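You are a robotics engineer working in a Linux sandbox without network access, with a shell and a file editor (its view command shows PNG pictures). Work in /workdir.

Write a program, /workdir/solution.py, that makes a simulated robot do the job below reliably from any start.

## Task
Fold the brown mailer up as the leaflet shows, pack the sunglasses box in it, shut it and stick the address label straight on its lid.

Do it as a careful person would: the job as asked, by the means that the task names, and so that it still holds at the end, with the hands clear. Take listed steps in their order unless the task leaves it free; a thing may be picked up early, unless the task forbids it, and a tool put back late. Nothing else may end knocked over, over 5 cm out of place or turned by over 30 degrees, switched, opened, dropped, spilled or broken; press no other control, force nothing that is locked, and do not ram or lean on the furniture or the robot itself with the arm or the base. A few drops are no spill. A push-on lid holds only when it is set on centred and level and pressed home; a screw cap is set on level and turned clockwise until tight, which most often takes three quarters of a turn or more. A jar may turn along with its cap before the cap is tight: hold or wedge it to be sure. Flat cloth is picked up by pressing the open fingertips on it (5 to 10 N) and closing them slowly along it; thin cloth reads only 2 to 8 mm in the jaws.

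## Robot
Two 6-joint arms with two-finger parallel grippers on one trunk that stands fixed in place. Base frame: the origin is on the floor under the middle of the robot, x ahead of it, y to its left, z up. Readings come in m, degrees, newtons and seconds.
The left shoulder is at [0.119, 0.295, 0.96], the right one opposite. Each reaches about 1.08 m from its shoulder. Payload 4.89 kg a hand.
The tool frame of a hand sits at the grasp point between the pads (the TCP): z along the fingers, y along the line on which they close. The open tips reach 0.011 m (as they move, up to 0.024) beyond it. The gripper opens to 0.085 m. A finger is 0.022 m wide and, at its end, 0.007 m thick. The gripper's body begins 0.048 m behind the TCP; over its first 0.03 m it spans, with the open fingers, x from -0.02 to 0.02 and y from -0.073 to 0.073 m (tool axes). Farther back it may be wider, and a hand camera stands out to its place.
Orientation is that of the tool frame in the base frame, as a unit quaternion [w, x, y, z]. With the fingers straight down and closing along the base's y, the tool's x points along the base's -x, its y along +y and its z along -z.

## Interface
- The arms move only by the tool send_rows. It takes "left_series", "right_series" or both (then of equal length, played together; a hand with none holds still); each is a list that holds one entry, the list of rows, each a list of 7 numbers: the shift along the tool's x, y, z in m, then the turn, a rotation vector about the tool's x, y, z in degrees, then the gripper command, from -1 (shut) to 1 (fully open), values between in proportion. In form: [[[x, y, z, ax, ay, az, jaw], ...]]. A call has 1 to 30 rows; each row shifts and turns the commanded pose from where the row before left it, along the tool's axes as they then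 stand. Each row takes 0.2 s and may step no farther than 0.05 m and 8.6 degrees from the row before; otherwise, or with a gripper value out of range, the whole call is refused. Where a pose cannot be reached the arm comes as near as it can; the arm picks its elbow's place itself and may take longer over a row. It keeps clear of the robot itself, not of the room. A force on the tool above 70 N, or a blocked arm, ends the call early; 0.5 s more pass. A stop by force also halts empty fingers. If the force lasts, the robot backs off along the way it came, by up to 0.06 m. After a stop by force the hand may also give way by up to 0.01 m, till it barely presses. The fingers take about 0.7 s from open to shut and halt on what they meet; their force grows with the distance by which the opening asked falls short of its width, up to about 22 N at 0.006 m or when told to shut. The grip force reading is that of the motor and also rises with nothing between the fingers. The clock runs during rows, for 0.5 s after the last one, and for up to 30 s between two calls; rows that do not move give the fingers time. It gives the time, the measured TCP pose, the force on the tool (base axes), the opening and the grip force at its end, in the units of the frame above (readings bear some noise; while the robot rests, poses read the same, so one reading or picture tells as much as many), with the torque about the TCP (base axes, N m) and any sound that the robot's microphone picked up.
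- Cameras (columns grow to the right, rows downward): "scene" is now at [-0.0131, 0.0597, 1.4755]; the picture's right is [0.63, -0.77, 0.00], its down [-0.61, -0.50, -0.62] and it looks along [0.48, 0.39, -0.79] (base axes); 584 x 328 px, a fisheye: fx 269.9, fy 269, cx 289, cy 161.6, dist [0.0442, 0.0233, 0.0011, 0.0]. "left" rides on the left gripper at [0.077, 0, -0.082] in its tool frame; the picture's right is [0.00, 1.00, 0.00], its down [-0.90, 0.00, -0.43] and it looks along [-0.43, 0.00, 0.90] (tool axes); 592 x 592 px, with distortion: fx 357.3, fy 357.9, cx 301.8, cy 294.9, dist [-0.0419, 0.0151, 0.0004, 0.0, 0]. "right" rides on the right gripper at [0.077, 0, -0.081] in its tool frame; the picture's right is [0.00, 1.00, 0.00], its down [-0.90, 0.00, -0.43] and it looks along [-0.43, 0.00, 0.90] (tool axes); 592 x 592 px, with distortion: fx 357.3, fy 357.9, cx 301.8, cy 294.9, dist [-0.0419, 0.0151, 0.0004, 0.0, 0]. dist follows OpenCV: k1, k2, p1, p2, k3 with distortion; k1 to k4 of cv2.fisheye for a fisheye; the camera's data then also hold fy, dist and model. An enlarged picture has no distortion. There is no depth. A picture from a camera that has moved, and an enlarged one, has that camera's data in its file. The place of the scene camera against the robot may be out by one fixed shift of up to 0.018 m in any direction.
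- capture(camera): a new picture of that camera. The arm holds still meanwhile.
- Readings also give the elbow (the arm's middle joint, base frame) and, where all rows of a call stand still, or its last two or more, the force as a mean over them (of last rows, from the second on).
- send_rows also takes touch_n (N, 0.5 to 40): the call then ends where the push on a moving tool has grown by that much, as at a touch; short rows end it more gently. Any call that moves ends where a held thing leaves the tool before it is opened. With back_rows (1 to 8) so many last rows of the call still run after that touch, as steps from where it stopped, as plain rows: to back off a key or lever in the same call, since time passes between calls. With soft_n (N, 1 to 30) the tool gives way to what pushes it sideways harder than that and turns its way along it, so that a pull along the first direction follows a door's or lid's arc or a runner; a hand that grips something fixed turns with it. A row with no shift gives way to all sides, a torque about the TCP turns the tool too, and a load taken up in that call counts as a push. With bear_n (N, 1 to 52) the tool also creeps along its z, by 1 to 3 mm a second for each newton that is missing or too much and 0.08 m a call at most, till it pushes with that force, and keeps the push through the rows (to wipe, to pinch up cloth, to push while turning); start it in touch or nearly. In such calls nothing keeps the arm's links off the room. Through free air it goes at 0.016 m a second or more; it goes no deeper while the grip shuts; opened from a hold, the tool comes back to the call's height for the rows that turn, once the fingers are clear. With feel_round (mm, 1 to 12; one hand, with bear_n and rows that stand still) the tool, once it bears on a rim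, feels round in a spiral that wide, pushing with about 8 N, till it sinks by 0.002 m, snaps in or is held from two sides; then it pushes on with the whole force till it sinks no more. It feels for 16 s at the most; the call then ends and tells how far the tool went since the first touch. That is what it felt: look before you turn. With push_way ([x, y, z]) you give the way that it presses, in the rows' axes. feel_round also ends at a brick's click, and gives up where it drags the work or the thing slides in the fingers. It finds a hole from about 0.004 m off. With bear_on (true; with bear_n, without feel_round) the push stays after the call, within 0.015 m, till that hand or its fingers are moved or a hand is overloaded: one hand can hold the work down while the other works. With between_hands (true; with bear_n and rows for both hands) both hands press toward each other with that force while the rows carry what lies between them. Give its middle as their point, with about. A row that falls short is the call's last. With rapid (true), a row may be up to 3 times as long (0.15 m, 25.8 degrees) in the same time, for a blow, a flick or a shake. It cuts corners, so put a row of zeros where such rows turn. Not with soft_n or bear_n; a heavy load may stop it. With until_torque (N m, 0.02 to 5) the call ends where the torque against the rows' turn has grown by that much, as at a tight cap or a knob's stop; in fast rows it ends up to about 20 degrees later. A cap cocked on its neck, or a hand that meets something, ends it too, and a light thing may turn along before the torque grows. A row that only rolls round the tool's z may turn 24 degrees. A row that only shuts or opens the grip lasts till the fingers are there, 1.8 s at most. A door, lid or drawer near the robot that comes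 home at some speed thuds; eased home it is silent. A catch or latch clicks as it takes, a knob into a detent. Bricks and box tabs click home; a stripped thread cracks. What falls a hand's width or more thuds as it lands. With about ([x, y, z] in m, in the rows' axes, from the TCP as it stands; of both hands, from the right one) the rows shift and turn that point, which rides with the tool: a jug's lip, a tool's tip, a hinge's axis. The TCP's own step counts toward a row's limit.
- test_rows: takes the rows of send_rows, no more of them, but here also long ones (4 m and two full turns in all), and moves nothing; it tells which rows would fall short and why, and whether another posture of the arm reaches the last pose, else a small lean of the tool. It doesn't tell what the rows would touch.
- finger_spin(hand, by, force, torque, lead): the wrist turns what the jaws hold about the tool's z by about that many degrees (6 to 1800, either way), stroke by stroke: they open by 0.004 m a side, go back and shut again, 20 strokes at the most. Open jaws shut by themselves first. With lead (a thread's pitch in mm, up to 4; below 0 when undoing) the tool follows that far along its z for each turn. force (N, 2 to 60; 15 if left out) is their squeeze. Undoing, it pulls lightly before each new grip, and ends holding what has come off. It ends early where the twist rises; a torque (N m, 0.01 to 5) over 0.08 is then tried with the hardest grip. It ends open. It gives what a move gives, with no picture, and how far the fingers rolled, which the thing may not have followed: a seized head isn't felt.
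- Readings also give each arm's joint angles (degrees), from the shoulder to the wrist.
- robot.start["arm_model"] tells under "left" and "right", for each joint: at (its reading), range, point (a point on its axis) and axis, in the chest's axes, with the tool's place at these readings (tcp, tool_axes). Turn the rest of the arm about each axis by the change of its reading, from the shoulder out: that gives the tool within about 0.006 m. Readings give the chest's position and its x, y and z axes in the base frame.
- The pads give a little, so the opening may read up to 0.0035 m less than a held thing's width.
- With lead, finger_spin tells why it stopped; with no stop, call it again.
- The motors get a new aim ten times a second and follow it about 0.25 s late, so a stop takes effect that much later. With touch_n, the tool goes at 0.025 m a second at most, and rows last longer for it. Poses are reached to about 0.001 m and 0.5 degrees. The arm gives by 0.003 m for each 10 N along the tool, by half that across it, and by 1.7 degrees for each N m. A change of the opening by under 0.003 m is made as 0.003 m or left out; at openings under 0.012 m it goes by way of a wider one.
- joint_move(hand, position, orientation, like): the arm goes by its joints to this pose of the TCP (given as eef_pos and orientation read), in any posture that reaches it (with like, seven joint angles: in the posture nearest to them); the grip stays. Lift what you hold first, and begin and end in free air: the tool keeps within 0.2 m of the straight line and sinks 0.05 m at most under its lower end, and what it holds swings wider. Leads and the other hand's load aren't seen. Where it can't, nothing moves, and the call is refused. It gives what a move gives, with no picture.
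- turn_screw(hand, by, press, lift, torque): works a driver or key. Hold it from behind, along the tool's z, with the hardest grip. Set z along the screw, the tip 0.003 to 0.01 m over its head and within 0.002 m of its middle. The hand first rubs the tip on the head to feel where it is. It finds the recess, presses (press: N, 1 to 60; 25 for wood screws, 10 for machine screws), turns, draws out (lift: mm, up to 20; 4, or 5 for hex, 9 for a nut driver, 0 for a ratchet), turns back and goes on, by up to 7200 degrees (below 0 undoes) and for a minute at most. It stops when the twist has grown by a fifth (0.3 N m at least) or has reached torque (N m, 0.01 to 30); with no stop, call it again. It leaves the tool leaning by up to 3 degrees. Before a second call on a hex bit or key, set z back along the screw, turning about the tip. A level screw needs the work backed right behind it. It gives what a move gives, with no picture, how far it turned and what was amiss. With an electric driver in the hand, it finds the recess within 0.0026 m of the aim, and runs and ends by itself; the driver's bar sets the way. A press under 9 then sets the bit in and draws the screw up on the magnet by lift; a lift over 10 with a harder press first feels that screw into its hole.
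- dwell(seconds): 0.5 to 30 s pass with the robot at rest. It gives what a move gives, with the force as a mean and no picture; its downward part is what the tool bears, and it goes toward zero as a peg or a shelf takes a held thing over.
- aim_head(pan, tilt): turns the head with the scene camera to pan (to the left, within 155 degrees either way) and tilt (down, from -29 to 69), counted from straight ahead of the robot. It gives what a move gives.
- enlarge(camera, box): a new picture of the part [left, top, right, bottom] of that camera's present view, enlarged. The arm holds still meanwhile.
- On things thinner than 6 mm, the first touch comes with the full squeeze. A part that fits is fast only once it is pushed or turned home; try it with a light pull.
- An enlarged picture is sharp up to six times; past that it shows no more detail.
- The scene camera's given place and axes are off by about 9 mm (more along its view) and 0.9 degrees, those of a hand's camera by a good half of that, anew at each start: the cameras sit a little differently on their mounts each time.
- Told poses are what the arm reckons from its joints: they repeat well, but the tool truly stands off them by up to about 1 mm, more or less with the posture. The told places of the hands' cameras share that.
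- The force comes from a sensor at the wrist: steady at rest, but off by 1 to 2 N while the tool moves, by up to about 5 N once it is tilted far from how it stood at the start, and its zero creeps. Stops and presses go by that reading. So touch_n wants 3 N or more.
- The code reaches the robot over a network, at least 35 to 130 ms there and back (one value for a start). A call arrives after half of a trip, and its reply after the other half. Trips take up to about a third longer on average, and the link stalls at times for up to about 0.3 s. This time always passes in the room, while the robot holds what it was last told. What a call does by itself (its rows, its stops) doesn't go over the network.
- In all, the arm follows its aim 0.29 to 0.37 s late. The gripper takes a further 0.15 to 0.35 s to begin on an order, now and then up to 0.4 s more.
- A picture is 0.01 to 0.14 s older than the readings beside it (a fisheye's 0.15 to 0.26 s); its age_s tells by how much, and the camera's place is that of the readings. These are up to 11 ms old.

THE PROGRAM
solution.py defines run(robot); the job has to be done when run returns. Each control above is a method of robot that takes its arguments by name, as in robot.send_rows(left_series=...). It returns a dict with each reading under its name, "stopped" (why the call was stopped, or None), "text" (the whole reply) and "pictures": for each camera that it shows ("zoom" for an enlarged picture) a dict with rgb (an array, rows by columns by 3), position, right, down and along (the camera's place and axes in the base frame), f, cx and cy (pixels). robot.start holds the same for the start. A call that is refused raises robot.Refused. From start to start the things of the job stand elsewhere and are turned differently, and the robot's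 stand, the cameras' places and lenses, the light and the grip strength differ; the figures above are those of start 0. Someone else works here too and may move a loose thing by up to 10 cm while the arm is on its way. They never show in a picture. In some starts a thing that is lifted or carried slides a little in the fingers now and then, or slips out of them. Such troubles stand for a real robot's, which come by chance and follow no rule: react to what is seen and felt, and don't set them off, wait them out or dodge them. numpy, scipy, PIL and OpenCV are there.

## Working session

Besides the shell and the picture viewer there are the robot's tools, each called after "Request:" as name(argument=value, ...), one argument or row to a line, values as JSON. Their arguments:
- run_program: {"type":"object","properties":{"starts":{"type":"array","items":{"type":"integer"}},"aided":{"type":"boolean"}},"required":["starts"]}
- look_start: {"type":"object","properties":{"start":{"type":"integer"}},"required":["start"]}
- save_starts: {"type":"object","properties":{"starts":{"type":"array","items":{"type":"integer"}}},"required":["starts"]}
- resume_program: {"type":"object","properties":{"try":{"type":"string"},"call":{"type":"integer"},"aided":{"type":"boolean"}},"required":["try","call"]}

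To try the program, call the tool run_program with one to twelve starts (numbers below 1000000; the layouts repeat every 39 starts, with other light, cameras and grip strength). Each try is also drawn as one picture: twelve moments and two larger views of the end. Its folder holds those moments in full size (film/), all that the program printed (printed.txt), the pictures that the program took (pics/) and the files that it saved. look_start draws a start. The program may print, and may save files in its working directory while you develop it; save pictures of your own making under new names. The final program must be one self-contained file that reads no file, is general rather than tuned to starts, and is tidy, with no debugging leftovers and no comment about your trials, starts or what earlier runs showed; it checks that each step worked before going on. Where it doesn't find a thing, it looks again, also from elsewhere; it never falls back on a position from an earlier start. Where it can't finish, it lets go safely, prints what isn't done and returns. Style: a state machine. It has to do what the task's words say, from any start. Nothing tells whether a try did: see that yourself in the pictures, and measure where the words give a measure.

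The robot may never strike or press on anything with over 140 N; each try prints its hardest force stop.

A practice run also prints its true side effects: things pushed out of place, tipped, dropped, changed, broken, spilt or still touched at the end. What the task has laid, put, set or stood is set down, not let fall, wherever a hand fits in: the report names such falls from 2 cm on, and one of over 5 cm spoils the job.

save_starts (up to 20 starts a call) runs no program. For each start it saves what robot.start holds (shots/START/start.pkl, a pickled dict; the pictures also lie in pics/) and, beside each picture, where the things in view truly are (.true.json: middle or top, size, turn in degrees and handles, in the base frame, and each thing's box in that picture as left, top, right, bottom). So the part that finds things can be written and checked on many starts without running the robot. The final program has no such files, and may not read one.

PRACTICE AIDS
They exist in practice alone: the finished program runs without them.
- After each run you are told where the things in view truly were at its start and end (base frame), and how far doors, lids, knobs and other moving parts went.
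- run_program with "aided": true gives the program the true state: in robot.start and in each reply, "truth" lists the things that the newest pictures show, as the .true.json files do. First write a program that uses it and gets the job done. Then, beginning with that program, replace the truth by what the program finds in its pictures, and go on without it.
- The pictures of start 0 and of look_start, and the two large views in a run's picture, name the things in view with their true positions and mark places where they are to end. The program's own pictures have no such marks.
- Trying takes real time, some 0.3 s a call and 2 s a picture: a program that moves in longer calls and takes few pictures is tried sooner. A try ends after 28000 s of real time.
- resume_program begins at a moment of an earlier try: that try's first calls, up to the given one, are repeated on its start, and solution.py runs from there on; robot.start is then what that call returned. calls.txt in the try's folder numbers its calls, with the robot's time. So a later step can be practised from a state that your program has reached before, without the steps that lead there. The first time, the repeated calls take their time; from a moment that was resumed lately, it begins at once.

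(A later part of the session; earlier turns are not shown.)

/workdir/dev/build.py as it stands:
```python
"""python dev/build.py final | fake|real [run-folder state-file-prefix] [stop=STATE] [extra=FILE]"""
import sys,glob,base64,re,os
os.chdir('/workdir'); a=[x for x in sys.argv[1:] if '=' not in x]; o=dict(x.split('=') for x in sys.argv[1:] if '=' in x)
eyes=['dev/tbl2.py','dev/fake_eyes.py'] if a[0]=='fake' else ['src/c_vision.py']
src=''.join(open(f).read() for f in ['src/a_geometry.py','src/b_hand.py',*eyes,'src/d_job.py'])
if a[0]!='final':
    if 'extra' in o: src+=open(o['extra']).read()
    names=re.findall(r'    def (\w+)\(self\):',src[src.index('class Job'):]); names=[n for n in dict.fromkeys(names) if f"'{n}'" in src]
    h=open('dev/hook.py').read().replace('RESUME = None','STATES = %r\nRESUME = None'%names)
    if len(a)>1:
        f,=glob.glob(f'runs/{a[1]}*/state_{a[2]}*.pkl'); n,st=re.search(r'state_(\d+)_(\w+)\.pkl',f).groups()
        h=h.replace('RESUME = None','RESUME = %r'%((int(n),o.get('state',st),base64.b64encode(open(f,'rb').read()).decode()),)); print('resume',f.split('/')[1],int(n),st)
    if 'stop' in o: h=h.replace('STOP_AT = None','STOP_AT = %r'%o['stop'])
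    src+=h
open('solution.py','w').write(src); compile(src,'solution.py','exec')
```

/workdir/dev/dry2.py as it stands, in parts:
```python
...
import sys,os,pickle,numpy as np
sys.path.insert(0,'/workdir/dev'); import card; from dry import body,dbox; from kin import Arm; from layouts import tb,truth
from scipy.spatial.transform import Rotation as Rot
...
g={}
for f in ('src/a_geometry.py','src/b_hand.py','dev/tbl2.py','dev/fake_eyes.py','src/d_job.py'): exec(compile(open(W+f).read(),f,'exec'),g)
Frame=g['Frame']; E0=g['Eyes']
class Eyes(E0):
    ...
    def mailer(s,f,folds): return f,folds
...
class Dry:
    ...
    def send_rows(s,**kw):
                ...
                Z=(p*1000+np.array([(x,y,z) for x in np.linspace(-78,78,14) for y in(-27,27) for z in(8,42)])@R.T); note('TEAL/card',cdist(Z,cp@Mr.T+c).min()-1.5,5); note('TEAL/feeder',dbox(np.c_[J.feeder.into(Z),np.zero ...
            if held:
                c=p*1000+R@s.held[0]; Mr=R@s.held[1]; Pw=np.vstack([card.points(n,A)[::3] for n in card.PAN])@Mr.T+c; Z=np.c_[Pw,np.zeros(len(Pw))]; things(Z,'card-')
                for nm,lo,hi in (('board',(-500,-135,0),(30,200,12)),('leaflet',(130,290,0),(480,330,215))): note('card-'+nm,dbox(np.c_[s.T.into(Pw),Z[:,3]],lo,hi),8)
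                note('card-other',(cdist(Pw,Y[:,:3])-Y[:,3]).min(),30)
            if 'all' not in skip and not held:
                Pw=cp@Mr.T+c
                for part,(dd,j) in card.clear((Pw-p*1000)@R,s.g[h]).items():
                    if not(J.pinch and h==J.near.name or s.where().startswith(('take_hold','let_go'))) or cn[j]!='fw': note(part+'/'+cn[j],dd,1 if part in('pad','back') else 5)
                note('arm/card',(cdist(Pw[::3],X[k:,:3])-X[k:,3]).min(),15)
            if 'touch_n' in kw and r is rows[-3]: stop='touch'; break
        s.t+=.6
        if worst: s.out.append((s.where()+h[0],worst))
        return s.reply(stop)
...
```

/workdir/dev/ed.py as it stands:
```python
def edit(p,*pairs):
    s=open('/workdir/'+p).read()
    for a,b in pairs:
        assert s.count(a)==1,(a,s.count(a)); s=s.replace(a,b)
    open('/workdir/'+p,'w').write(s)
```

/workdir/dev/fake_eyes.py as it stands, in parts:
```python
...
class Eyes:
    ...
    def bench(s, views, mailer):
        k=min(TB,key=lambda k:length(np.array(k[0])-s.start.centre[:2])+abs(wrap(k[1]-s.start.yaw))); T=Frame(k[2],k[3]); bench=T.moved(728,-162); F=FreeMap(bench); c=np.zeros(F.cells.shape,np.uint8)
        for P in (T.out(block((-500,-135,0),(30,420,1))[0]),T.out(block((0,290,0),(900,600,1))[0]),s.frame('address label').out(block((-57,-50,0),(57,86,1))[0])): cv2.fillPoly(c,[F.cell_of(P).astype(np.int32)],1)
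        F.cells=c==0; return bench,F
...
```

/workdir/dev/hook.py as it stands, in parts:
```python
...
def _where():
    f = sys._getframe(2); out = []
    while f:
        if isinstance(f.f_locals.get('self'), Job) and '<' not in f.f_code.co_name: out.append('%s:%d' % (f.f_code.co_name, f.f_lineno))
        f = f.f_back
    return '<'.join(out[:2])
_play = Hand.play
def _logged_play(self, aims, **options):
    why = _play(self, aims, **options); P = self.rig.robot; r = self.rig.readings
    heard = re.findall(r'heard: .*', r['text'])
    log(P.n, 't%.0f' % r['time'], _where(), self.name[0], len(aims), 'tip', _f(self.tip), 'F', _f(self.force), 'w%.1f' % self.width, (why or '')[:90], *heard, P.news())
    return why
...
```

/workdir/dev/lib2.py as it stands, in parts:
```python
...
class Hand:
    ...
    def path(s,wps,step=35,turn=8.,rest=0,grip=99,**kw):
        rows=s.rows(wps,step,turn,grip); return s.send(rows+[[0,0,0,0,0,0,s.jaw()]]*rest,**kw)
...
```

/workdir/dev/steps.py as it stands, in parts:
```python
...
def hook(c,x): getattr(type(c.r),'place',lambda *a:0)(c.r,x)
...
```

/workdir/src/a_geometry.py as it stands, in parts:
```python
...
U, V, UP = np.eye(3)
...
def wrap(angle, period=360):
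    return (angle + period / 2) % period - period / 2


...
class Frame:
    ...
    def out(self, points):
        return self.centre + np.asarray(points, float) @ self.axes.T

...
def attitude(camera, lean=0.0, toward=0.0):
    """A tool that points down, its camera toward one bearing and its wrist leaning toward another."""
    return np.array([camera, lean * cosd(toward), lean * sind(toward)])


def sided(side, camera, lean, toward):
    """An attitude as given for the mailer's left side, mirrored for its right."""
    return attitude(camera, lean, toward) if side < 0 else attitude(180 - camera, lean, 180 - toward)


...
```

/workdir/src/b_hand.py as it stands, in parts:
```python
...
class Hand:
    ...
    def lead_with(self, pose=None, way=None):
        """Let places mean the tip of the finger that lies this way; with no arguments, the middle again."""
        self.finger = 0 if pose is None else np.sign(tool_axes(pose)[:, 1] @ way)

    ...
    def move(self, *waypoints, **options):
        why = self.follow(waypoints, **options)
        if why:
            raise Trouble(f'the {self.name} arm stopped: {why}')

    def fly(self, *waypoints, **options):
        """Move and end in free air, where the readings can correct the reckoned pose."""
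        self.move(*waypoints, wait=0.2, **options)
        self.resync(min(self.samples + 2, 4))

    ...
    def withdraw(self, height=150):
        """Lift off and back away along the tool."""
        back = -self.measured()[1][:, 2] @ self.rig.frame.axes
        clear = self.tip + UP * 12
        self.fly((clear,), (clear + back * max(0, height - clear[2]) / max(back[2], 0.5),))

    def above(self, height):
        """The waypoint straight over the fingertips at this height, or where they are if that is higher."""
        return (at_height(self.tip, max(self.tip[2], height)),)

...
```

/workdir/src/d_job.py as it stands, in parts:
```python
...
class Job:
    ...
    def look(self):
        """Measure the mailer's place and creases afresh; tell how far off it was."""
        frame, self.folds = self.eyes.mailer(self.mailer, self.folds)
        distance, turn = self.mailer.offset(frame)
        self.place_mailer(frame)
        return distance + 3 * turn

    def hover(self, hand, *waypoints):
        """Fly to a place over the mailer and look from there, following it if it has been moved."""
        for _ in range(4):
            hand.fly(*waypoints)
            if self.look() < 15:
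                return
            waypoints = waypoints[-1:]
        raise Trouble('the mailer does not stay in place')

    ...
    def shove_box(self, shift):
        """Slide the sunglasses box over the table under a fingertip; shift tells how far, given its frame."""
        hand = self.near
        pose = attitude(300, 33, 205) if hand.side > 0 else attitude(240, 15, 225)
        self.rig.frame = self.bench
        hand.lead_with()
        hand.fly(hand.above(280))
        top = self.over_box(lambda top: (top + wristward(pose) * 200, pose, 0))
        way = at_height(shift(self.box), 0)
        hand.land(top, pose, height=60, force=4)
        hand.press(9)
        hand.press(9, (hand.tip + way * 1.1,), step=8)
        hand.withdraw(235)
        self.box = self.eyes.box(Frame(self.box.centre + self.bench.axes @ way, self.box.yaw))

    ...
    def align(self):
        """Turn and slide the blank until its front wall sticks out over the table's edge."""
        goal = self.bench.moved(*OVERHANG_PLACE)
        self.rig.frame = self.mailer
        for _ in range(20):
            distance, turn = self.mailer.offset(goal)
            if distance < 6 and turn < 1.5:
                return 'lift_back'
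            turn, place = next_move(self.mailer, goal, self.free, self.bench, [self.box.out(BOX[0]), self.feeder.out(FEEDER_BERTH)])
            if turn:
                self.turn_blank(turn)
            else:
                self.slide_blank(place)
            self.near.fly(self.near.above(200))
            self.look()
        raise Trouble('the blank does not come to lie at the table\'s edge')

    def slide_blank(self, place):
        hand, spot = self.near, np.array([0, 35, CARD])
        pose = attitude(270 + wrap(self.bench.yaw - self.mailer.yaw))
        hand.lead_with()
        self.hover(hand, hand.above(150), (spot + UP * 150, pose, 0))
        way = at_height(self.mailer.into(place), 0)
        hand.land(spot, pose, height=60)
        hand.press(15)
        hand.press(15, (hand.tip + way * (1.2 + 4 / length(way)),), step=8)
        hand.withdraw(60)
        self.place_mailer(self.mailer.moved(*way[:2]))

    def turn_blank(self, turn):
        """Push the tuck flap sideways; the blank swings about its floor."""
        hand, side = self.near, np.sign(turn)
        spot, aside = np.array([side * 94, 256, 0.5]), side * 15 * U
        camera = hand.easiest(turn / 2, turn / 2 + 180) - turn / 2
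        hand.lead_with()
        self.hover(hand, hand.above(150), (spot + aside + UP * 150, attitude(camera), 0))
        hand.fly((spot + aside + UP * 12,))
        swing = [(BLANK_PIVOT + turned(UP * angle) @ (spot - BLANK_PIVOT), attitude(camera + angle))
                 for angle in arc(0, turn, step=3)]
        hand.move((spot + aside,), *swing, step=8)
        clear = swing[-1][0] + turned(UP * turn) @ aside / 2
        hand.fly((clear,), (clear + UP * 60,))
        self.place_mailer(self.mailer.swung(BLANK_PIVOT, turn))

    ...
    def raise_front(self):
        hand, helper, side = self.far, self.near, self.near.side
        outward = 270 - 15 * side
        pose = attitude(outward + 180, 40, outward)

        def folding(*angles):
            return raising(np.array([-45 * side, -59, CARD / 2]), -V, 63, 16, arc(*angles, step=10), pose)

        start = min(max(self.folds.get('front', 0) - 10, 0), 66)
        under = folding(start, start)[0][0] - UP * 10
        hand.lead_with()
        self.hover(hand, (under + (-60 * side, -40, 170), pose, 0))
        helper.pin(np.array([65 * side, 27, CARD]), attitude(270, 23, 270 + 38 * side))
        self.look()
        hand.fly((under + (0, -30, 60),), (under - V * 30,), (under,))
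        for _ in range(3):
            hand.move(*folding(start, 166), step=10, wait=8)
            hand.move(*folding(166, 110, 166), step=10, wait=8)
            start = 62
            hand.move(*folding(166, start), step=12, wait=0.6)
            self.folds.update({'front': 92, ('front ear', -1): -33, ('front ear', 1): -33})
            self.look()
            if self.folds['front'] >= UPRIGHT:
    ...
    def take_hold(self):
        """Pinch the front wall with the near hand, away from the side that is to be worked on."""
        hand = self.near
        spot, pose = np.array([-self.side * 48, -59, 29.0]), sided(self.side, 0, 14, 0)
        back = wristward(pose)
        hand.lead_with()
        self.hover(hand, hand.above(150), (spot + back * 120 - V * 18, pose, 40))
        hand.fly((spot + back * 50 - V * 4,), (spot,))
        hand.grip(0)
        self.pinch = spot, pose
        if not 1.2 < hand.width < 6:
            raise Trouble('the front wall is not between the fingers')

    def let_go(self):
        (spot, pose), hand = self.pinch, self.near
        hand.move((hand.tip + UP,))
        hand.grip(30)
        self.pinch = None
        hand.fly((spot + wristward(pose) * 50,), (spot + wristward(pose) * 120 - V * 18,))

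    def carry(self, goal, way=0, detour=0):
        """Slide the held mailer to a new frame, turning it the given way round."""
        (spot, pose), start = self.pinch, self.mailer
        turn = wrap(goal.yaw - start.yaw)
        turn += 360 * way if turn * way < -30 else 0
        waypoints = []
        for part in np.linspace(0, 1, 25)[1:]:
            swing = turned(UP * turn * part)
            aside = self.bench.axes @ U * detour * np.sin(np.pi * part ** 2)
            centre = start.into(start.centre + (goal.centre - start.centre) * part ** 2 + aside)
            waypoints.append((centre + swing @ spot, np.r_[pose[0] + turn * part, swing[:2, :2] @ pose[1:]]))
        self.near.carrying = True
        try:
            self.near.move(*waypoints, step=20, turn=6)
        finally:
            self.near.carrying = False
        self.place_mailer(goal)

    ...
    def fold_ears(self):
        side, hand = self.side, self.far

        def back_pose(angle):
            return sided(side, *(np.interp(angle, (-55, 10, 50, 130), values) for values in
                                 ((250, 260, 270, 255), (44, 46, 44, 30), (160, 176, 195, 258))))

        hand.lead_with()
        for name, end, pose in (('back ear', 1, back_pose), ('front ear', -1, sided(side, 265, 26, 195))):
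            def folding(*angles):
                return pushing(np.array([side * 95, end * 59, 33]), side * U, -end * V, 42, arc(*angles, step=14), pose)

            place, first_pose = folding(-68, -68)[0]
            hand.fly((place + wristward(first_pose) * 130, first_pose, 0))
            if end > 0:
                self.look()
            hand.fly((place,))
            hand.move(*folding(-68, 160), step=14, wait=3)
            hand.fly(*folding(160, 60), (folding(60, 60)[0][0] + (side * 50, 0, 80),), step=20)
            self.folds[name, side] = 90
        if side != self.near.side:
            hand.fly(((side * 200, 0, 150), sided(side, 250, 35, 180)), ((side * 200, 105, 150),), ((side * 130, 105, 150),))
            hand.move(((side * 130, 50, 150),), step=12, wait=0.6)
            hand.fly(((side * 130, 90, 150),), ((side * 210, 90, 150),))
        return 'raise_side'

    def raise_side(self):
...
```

View /workdir/runs/042_start0/film.png

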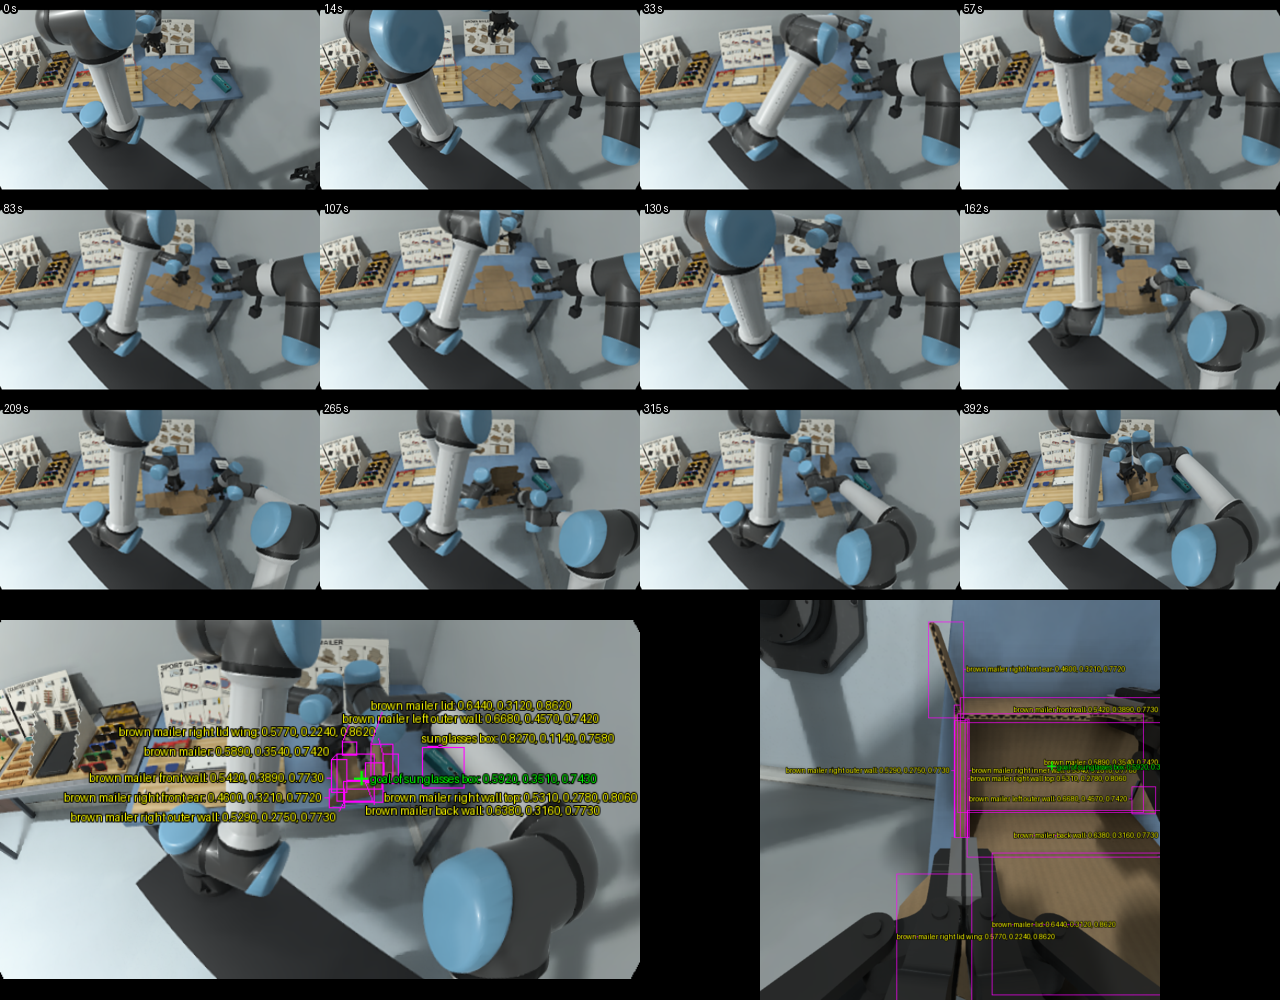

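```bash
cd /workdir && python - <<'E'
import sys; sys.path.insert(0,'/workdir/dev')
from ed import edit
edit('src/d_job.py',
('''        outward = 270 - 15 * side
        pose = attitude(outward + 180, 40, outward)

''','''        outward = 270 - 12 * side

        def pose(angle):
            return attitude(outward + 180, np.interp(angle, (20, 80), (32, 40)), outward)

'''),
("under = folding(start, start)[0][0] - UP * 10\n","under = folding(start, start)[0][0] - UP * 8\n"),
("(under + (-60 * side, -40, 170), pose, 0))","(under + (-60 * side, -40, 170), pose(start), 0))"),
("hand.fly((under + (0, -30, 60),), (under - V * 30,), (under,))","hand.fly((under + (0, -25, 60),), (under - V * 25,), (under,))"),
('''        hand.lead_with()
        for name, end, pose in (('back ear', 1, back_pose), ('front ear', -1, sided(side, 265, 26, 195))):
''','''        hand.lead_with()
        if side != self.near.side:
            self.nudge_lid(10, 70)
        for name, end, pose in (('back ear', 1, back_pose), ('front ear', -1, sided(side, 265, 26, 195))):
'''),
('''            if end > 0:
                self.look()
            hand.fly((place,))''','''            self.look()
            hand.fly((place,))'''),
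('''            hand.fly(((side * 200, 0, 150), sided(side, 250, 35, 180)), ((side * 200, 105, 150),), ((side * 130, 105, 150),))
            hand.move(((side * 130, 50, 150),), step=12, wait=0.6)
            hand.fly(((side * 130, 90, 150),), ((side * 210, 90, 150),))
        return 'raise_side'
''','''            self.nudge_lid(100, 50)
        return 'raise_side'

    def nudge_lid(self, start, end):
        """Push the wing from one v to another: a crease stays where it is put, within a few degrees."""
        side, hand = self.side, self.far
        hand.fly(((side * 200, 20, 150), sided(side, 250, 35, 180), 0), ((side * 200, start, 150),), ((side * 130, start, 150),))
        hand.move(((side * 130, end, 150),), step=12, wait=0.6)
        hand.fly(((side * 130, start, 150),), ((side * 210, start, 150),))
'''),
("        self.pinch = spot, pose\n","        self.pinch = pose\n"),
('''        (spot, pose), hand = self.pinch, self.near
        hand.move((hand.tip + UP,))
''','''        hand, spot, pose = self.near, self.near.tip, self.pinch
        hand.move((spot + UP,))
'''),
("        (spot, pose), start = self.pinch, self.mailer\n","        spot, pose, start = self.near.tip, self.pinch, self.mailer\n"),
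("            self.near.fly(self.near.above(200))\n            self.look()\n","            self.look()\n"),
("pose = attitude(270 + wrap(self.bench.yaw - self.mailer.yaw))","pose = attitude(hand.pose[0] - self.mailer.yaw)"),
("        hand.withdraw(60)\n        self.place_mailer","        hand.withdraw(150)\n        self.place_mailer"),
("hand.fly((clear,), (clear + UP * 60,))","hand.fly((clear,), (clear + UP * 150,))"),
)
edit('dev/hook.py',("(why or '')[:90], *heard","(re.sub(r'\\(\\w+ hand\\): the force on the tool changed by as much.*', 'touch', why) if why and why != 'out of reach' else r['text'][:500].replace('\\n', ' ') if why else '')[:500], *heard"),
("    return '<'.join(out[:2])","    return '<'.join([o for o in out if not o.startswith('method')][:2])"))
E
(python dev/dry2.py 8 3 31 2 > /tmp/a.txt 2>&1 &  python dev/dry2.py 11 17 22 35 > /tmp/b.txt 2>&1; wait); cat /tmp/a.txt /tmp/b.txt | cut -c1-300 | grep  "calls\|^raise_f\|^nudge\|^fold_e\|^hover\|^slide\|^turn\|rror\|^carry"
```

```text
ValueError: The truth value of an array with more than one element is ambiguous. Use a.any() or a.all()
ValueError: The truth value of an array with more than one element is ambiguous. Use a.any() or a.all()
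```

```bash
cd /workdir && sed -i 's/not(J.pinch and h==/not(J.pinch is not None and h==/' dev/dry2.py; (python dev/dry2.py 8 3 31 2 > /tmp/a.txt 2>&1 &  python dev/dry2.py 11 17 22 35 > /tmp/b.txt 2>&1; wait); cat /tmp/a.txt /tmp/b.txt | cut -c1-300 | grep  "calls\|^raise_f\|^nudge\|^fold_e\|^hover\|^slide\|^turn\|rror\|^carry"
```

```text
8 calls 256 time 693 [ 283. -106.] 10 [ 277. -132.] skew [204, 0, 0]
3 calls 299 time 794 [348. -62.] -35 -10 [347. -83.] -10 [339.  31.] -10 [312. -85.] [ 322. -125.] -20 [ 289. -130.] -29 [ 277. -132.] skew [204, 0, 0]
31 calls 249 time 678 [ 276. -115.] -10 [ 277. -132.] skew [206, 0, 0]
2 calls 243 time 663 -4 [ 277. -132.] skew [201, 0, 0]
hover:93<align r arms 23(3)
turn_blank:192<align r arms 30(3); temples 7(3)
turn_blank:195<align r temples 2(3)
turn_blank:197<align r arms 29(3); temples 11(3)
raise_front:282 r table -3(31,8+)
raise_front:284 l slab 35(2,31)
raise_front:296 r block/rwing 5(2,3+)
fold_ears:373 l link/fw 4(3,8+); slab 38(31)
11 calls 241 time 663 [ 277. -132.] skew [174, 0, 0]
17 calls 294 time 771 [332.  26.] -10 [325. -10.] -10 [ 307. -107.] [ 317. -127.] -10 [ 291. -124.] -33 [ 277. -132.] skew [180, 0, 0]
22 calls 274 time 738 [347. -48.] -35 [ 349. -113.] -20 [ 334. -116.] -35 -10 [ 277. -132.] skew [176, 0, 0]
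35 calls 244 time 669 6 [ 277. -132.] skew [170, 0, 0]
turn_blank:192<align l temples 9(17)
turn_blank:195<align l temples -2(17)
turn_blank:197<align l temples -5(17)
raise_front:282 l table -3(35,11+)
raise_front:286 r roll 5(17,22)
raise_front:287 r roll 5(17,22)
raise_front:289 r roll 5(17,22)
raise_front:294 r roll 5(17)
raise_front:296 l block/lwing 5(17,11+)
fold_ears:370 r arms 14(17,22)
fold_ears:372 r arms 26(17,22)
fold_ears:373 r arms 20(17,22+); link/fw 4(11,22+); reach 6(17)
fold_ears:374 r arms 26(17,22)
```

```bash
cd /workdir && sed -i 's/outward = 270 - 12 \* side/outward = 270 - 16 * side/' src/d_job.py && python dev/dry2.py 17 31 2>&1 | grep "calls\|^raise_f" ; python dev/build.py fake
```

```text
17 calls 294 time 771 [332.  26.] -10 [325. -10.] -10 [ 307. -107.] [ 317. -127.] -10 [ 291. -124.] -33 [ 277. -132.] skew [180, 0, 0]
31 calls 249 time 678 [ 276. -115.] -10 [ 277. -132.] skew [206, 0, 0]
raise_front:282 l table -3(17)
raise_front:282 r table -3(31)
raise_front:284 l slab 35(31)
raise_front:296 l block/lwing 5(17)
raise_front:296 r block/rwing 5(31)
```

Request:
run_program(
  starts=[11,31],
  aided=true,
)

```text
start 11: the program ran to its end; ended at 751 s after 378 calls; force stops 0; side effects: none; picture: runs/043_start11/film.png
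truly, at the start (base frame, m): brown mailer middle [0.731, 0.36, 0.741], turned -45.0 degrees; sunglasses box middle [0.926, 0.102, 0.758], turned 112.0 degrees; brown mailer inside top [0.734, 0.363, 0.743], turned -45.0 degrees; address label middle [0.996, 0.279, 0.815], turned -23.0 degrees; ear grip middle [0.509, 0.57, 0.764], turned -45.0 degrees; brown mailer left inner wall middle [0.591, 0.501, 0.741], turned to 0.0 degrees (shut 90.0, open 0.0); brown mailer left wall top middle [0.615, 0.477, 0.741], turned to 0.0 degrees (shut 90.0, open 0.0); side shield middle [0.561, 0.622, 0.772], turned -45.0 degrees; brown mailer left outer wall middle [0.64, 0.452, 0.741], turned to -0.0 degrees (shut 90.0, open 0.0); brow pad middle [0.46, 0.52, 0.754], turned -45.0 degrees; left sport temple middle [0.613, 0.682, 0.816], turned -45.0 degrees; brown mailer left front ear middle [0.583, 0.383, 0.741], turned to -0.0 degrees (shut 90.0, open 0.0); brown mailer left back ear middle [0.709, 0.509, 0.741], turned to 0.0 degrees (shut 90.0, open 0.0); ear grip middle [0.448, 0.631, 0.764], turned -45.0 degrees; side shield middle [0.5, 0.683, 0.772], turned -45.0 degrees; brow pad middle [0.399, 0.581, 0.754], turned -45.0 degrees
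truly, at the end (base frame, m): brown mailer middle [0.673, 0.361, 0.741], turned -108.0 degrees; address label middle [0.671, 0.348, 0.804], turned -109.0 degrees; brown mailer lid middle [0.674, 0.361, 0.802], turned to 91.5 degrees (shut 90.0, open 0.0); brown mailer right wall top middle [0.645, 0.271, 0.805], turned to 80.3 degrees (shut 90.0, open 0.0); brown mailer left wall top middle [0.702, 0.452, 0.805], turned to 87.5 degrees (shut 90.0, open 0.0); brown mailer front wall middle [0.617, 0.379, 0.773], turned to 89.4 degrees (shut 90.0, open 0.0); brown mailer tuck flap middle [0.62, 0.378, 0.772], turned to 88.1 degrees (shut 90.0, open 0.0); brown mailer right lid wing middle [0.648, 0.278, 0.779], turned to 89.1 degrees (shut 90.0, open 0.0); brown mailer right inner wall middle [0.646, 0.274, 0.775], turned to 98.9 degrees (shut 90.0, open 0.0); brown mailer left lid wing middle [0.7, 0.443, 0.779], turned to 92.5 degrees (shut 90.0, open 0.0); brown mailer right outer wall middle [0.644, 0.267, 0.773], turned to 89.6 degrees (shut 90.0, open 0.0); brown mailer back wall middle [0.729, 0.344, 0.773], turned to 90.7 degrees (shut 90.0, open 0.0); brown mailer left inner wall middle [0.701, 0.448, 0.774], turned to 91.9 degrees (shut 90.0, open 0.0); brown mailer left outer wall middle [0.703, 0.455, 0.773], turned to 89.6 degrees (shut 90.0, open 0.0); ear grip middle [0.509, 0.57, 0.764], turned -45.0 degrees; brow pad middle [0.46, 0.52, 0.754], turned -45.0 degrees
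truly, parts that move: brown mailer left inner wall turns from 90 (shut) to 0 (open) degrees: 0 at the start, 0 to 110.5 on the way, 91.9 at the end; brown mailer left wall top turns from 90 (shut) to 0 (open) degrees: 0 at the start, 0 to 98.9 on the way, 87.5 at the end; brown mailer left outer wall turns from 90 (shut) to 0 (open) degrees: -0 at the start, -0 to 90.4 on the way, 89.6 at the end; brown mailer left front ear turns from 90 (shut) to 0 (open) degrees: -0 at the start, -31.6 to 159.9 on the way, 89.5 at the end; brown mailer left back ear turns from 90 (shut) to 0 (open) degrees: 0 at the start, -73.2 to 158.5 on the way, 89.5 at the end; brown mailer back wall turns from 90 (shut) to 0 (open) degrees: -0 at the start, -0.6 to 160.7 on the way, 90.7 at the end; brown mailer lid turns from 90 (shut) to 0 (open) degrees: -0 at the start, -1.4 to 91.5 on the way, 91.5 at the end; brown mailer left lid wing turns from 90 (shut) to 0 (open) degrees: 0 at the start, 0 to 157.5 on the way, 92.5 at the end
0 survey; 15 make_room; 15 align; 28 lift_back; 48 raise_back; 66 raise_front; 89 present_side; 102 fold_ears; 124 raise_side; 132 roll_side; 142 fold_wing; 158 present_side; 172 fold_ears; 188 raise_side; 196 roll_side; 206 crease_tuck; 216 fold_wing; 229 face_front; 239 fetch_box; 254 pack; 279 shut; 302 peel_label; 315 stick_label; 332 rub_label;

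start 31: the program ran to its end; ended at 277 s after 144 calls; force stops 0; side effects: none; picture: runs/043_start31/film.png
truly, at the start (base frame, m): brown mailer middle [0.618, -0.133, 0.741], turned -80.0 degrees; sunglasses box middle [0.541, -0.482, 0.758], turned -125.0 degrees; brown mailer inside top [0.622, -0.132, 0.743], turned -80.0 degrees; address label middle [0.752, -0.464, 0.815], turned -97.0 degrees; brown mailer left outer wall middle [0.595, -0.004, 0.741], turned to -0.0 degrees (shut 90.0, open 0.0); brown mailer left front ear middle [0.509, -0.028, 0.741], turned to -0.0 degrees (shut 90.0, open 0.0); brown mailer left wall top middle [0.589, 0.03, 0.741], turned to 0.0 degrees (shut 90.0, open 0.0); brown mailer left inner wall middle [0.584, 0.064, 0.741], turned to 0.0 degrees (shut 90.0, open 0.0); brown mailer left back ear middle [0.685, 0.002, 0.741], turned to 0.0 degrees (shut 90.0, open 0.0); ear grip middle [0.613, 0.143, 0.764], turned -90.0 degrees; brown mailer front wall middle [0.529, -0.148, 0.741], turned to 0.0 degrees (shut 90.0, open 0.0); brow pad middle [0.543, 0.143, 0.754], turned -90.0 degrees; side shield middle [0.686, 0.143, 0.772], turned -90.0 degrees; brown mailer back wall middle [0.707, -0.117, 0.741], turned to -0.0 degrees (shut 90.0, open 0.0); brown mailer left lid wing middle [0.776, 0.007, 0.741], turned to 0.0 degrees (shut 90.0, open 0.0); ear grip middle [0.613, 0.229, 0.764], turned -90.0 degrees
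truly, at the end (base frame, m): brown mailer middle [0.556, -0.162, 0.741], turned -104.0 degrees; sunglasses box middle [0.541, -0.482, 0.758], turned -125.0 degrees; brown mailer inside top [0.56, -0.163, 0.743], turned -104.0 degrees; address label middle [0.752, -0.464, 0.815], turned -97.0 degrees; brown mailer right lid wing middle [0.577, -0.281, 0.862], turned to 1.1 degrees (shut 90.0, open 0.0); brown mailer right front ear middle [0.441, -0.258, 0.75], turned to 0.1 degrees (shut 90.0, open 0.0); brown mailer tuck flap middle [0.597, -0.172, 0.947], turned to 1.1 degrees (shut 90.0, open 0.0); brown mailer lid middle [0.604, -0.174, 0.862], turned to 0.6 degrees (shut 90.0, open 0.0); brown mailer front wall middle [0.469, -0.14, 0.75], turned to 16.6 degrees (shut 90.0, open 0.0); brown mailer right outer wall middle [0.524, -0.288, 0.742], turned to 0.2 degrees (shut 90.0, open 0.0); brown mailer right wall top middle [0.516, -0.322, 0.742], turned to -0.0 degrees (shut 90.0, open 0.0); brown mailer right inner wall middle [0.507, -0.355, 0.742], turned to -0.0 degrees (shut 90.0, open 0.0); brown mailer right back ear middle [0.6, -0.291, 0.773], turned to -40.9 degrees (shut 90.0, open 0.0); brown mailer back wall middle [0.611, -0.176, 0.773], turned to 94.0 degrees (shut 90.0, open 0.0); brown mailer left lid wing middle [0.631, -0.067, 0.862], turned to 0.0 degrees (shut 90.0, open 0.0); brown mailer left front ear middle [0.5, -0.023, 0.75], turned to 0.3 degrees (shut 90.0, open 0.0)
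truly, parts that move: brown mailer left outer wall turns from 90 (shut) to 0 (open) degrees: -0 at the start, -0 to 0.5 on the way, 0.4 at the end; brown mailer left front ear turns from 90 (shut) to 0 (open) degrees: -0 at the start, -0 to 0.3 on the way, 0.3 at the end; brown mailer left wall top turns from 90 (shut) to 0 (open) degrees: 0 at the start, -0.6 to 0 on the way, -0.4 at the end; brown mailer left inner wall turns from 90 (shut) to 0 (open) degrees: 0 at the start, 0 to 0.6 on the way, 0.6 at the end; brown mailer left back ear turns from 90 (shut) to 0 (open) degrees: 0 at the start, -73.3 to 0 on the way, -41.2 at the end; brown mailer front wall turns from 90 (shut) to 0 (open) degrees: 0 at the start, -1 to 17.4 on the way, 16.6 at the end; brown mailer back wall turns from 90 (shut) to 0 (open) degrees: -0 at the start, -0.6 to 160.8 on the way, 94 at the end; brown mailer left lid wing turns from 90 (shut) to 0 (open) degrees: 0 at the start, 0 to 0 on the way, 0 at the end
0 survey; 15 make_room; 15 align; 67 lift_back; 87 raise_back; 105 raise_front; TROUBLE the front wall does not stay up
):
  File "solution.py", line 1264, in run
    try: _run(P)
         ~~~~^^^
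  File "solution.py", line 1157, in run
    state = getattr(job, state)()
  File "solution.py", line 1245, in method
    try: return real(self)
                ~~~~^^^^^^
  File "solution.py", line 748, in raise_front
    raise Trouble('the front wall does not stay up')
<run_path>.Trouble: the front wall does not stay up
```

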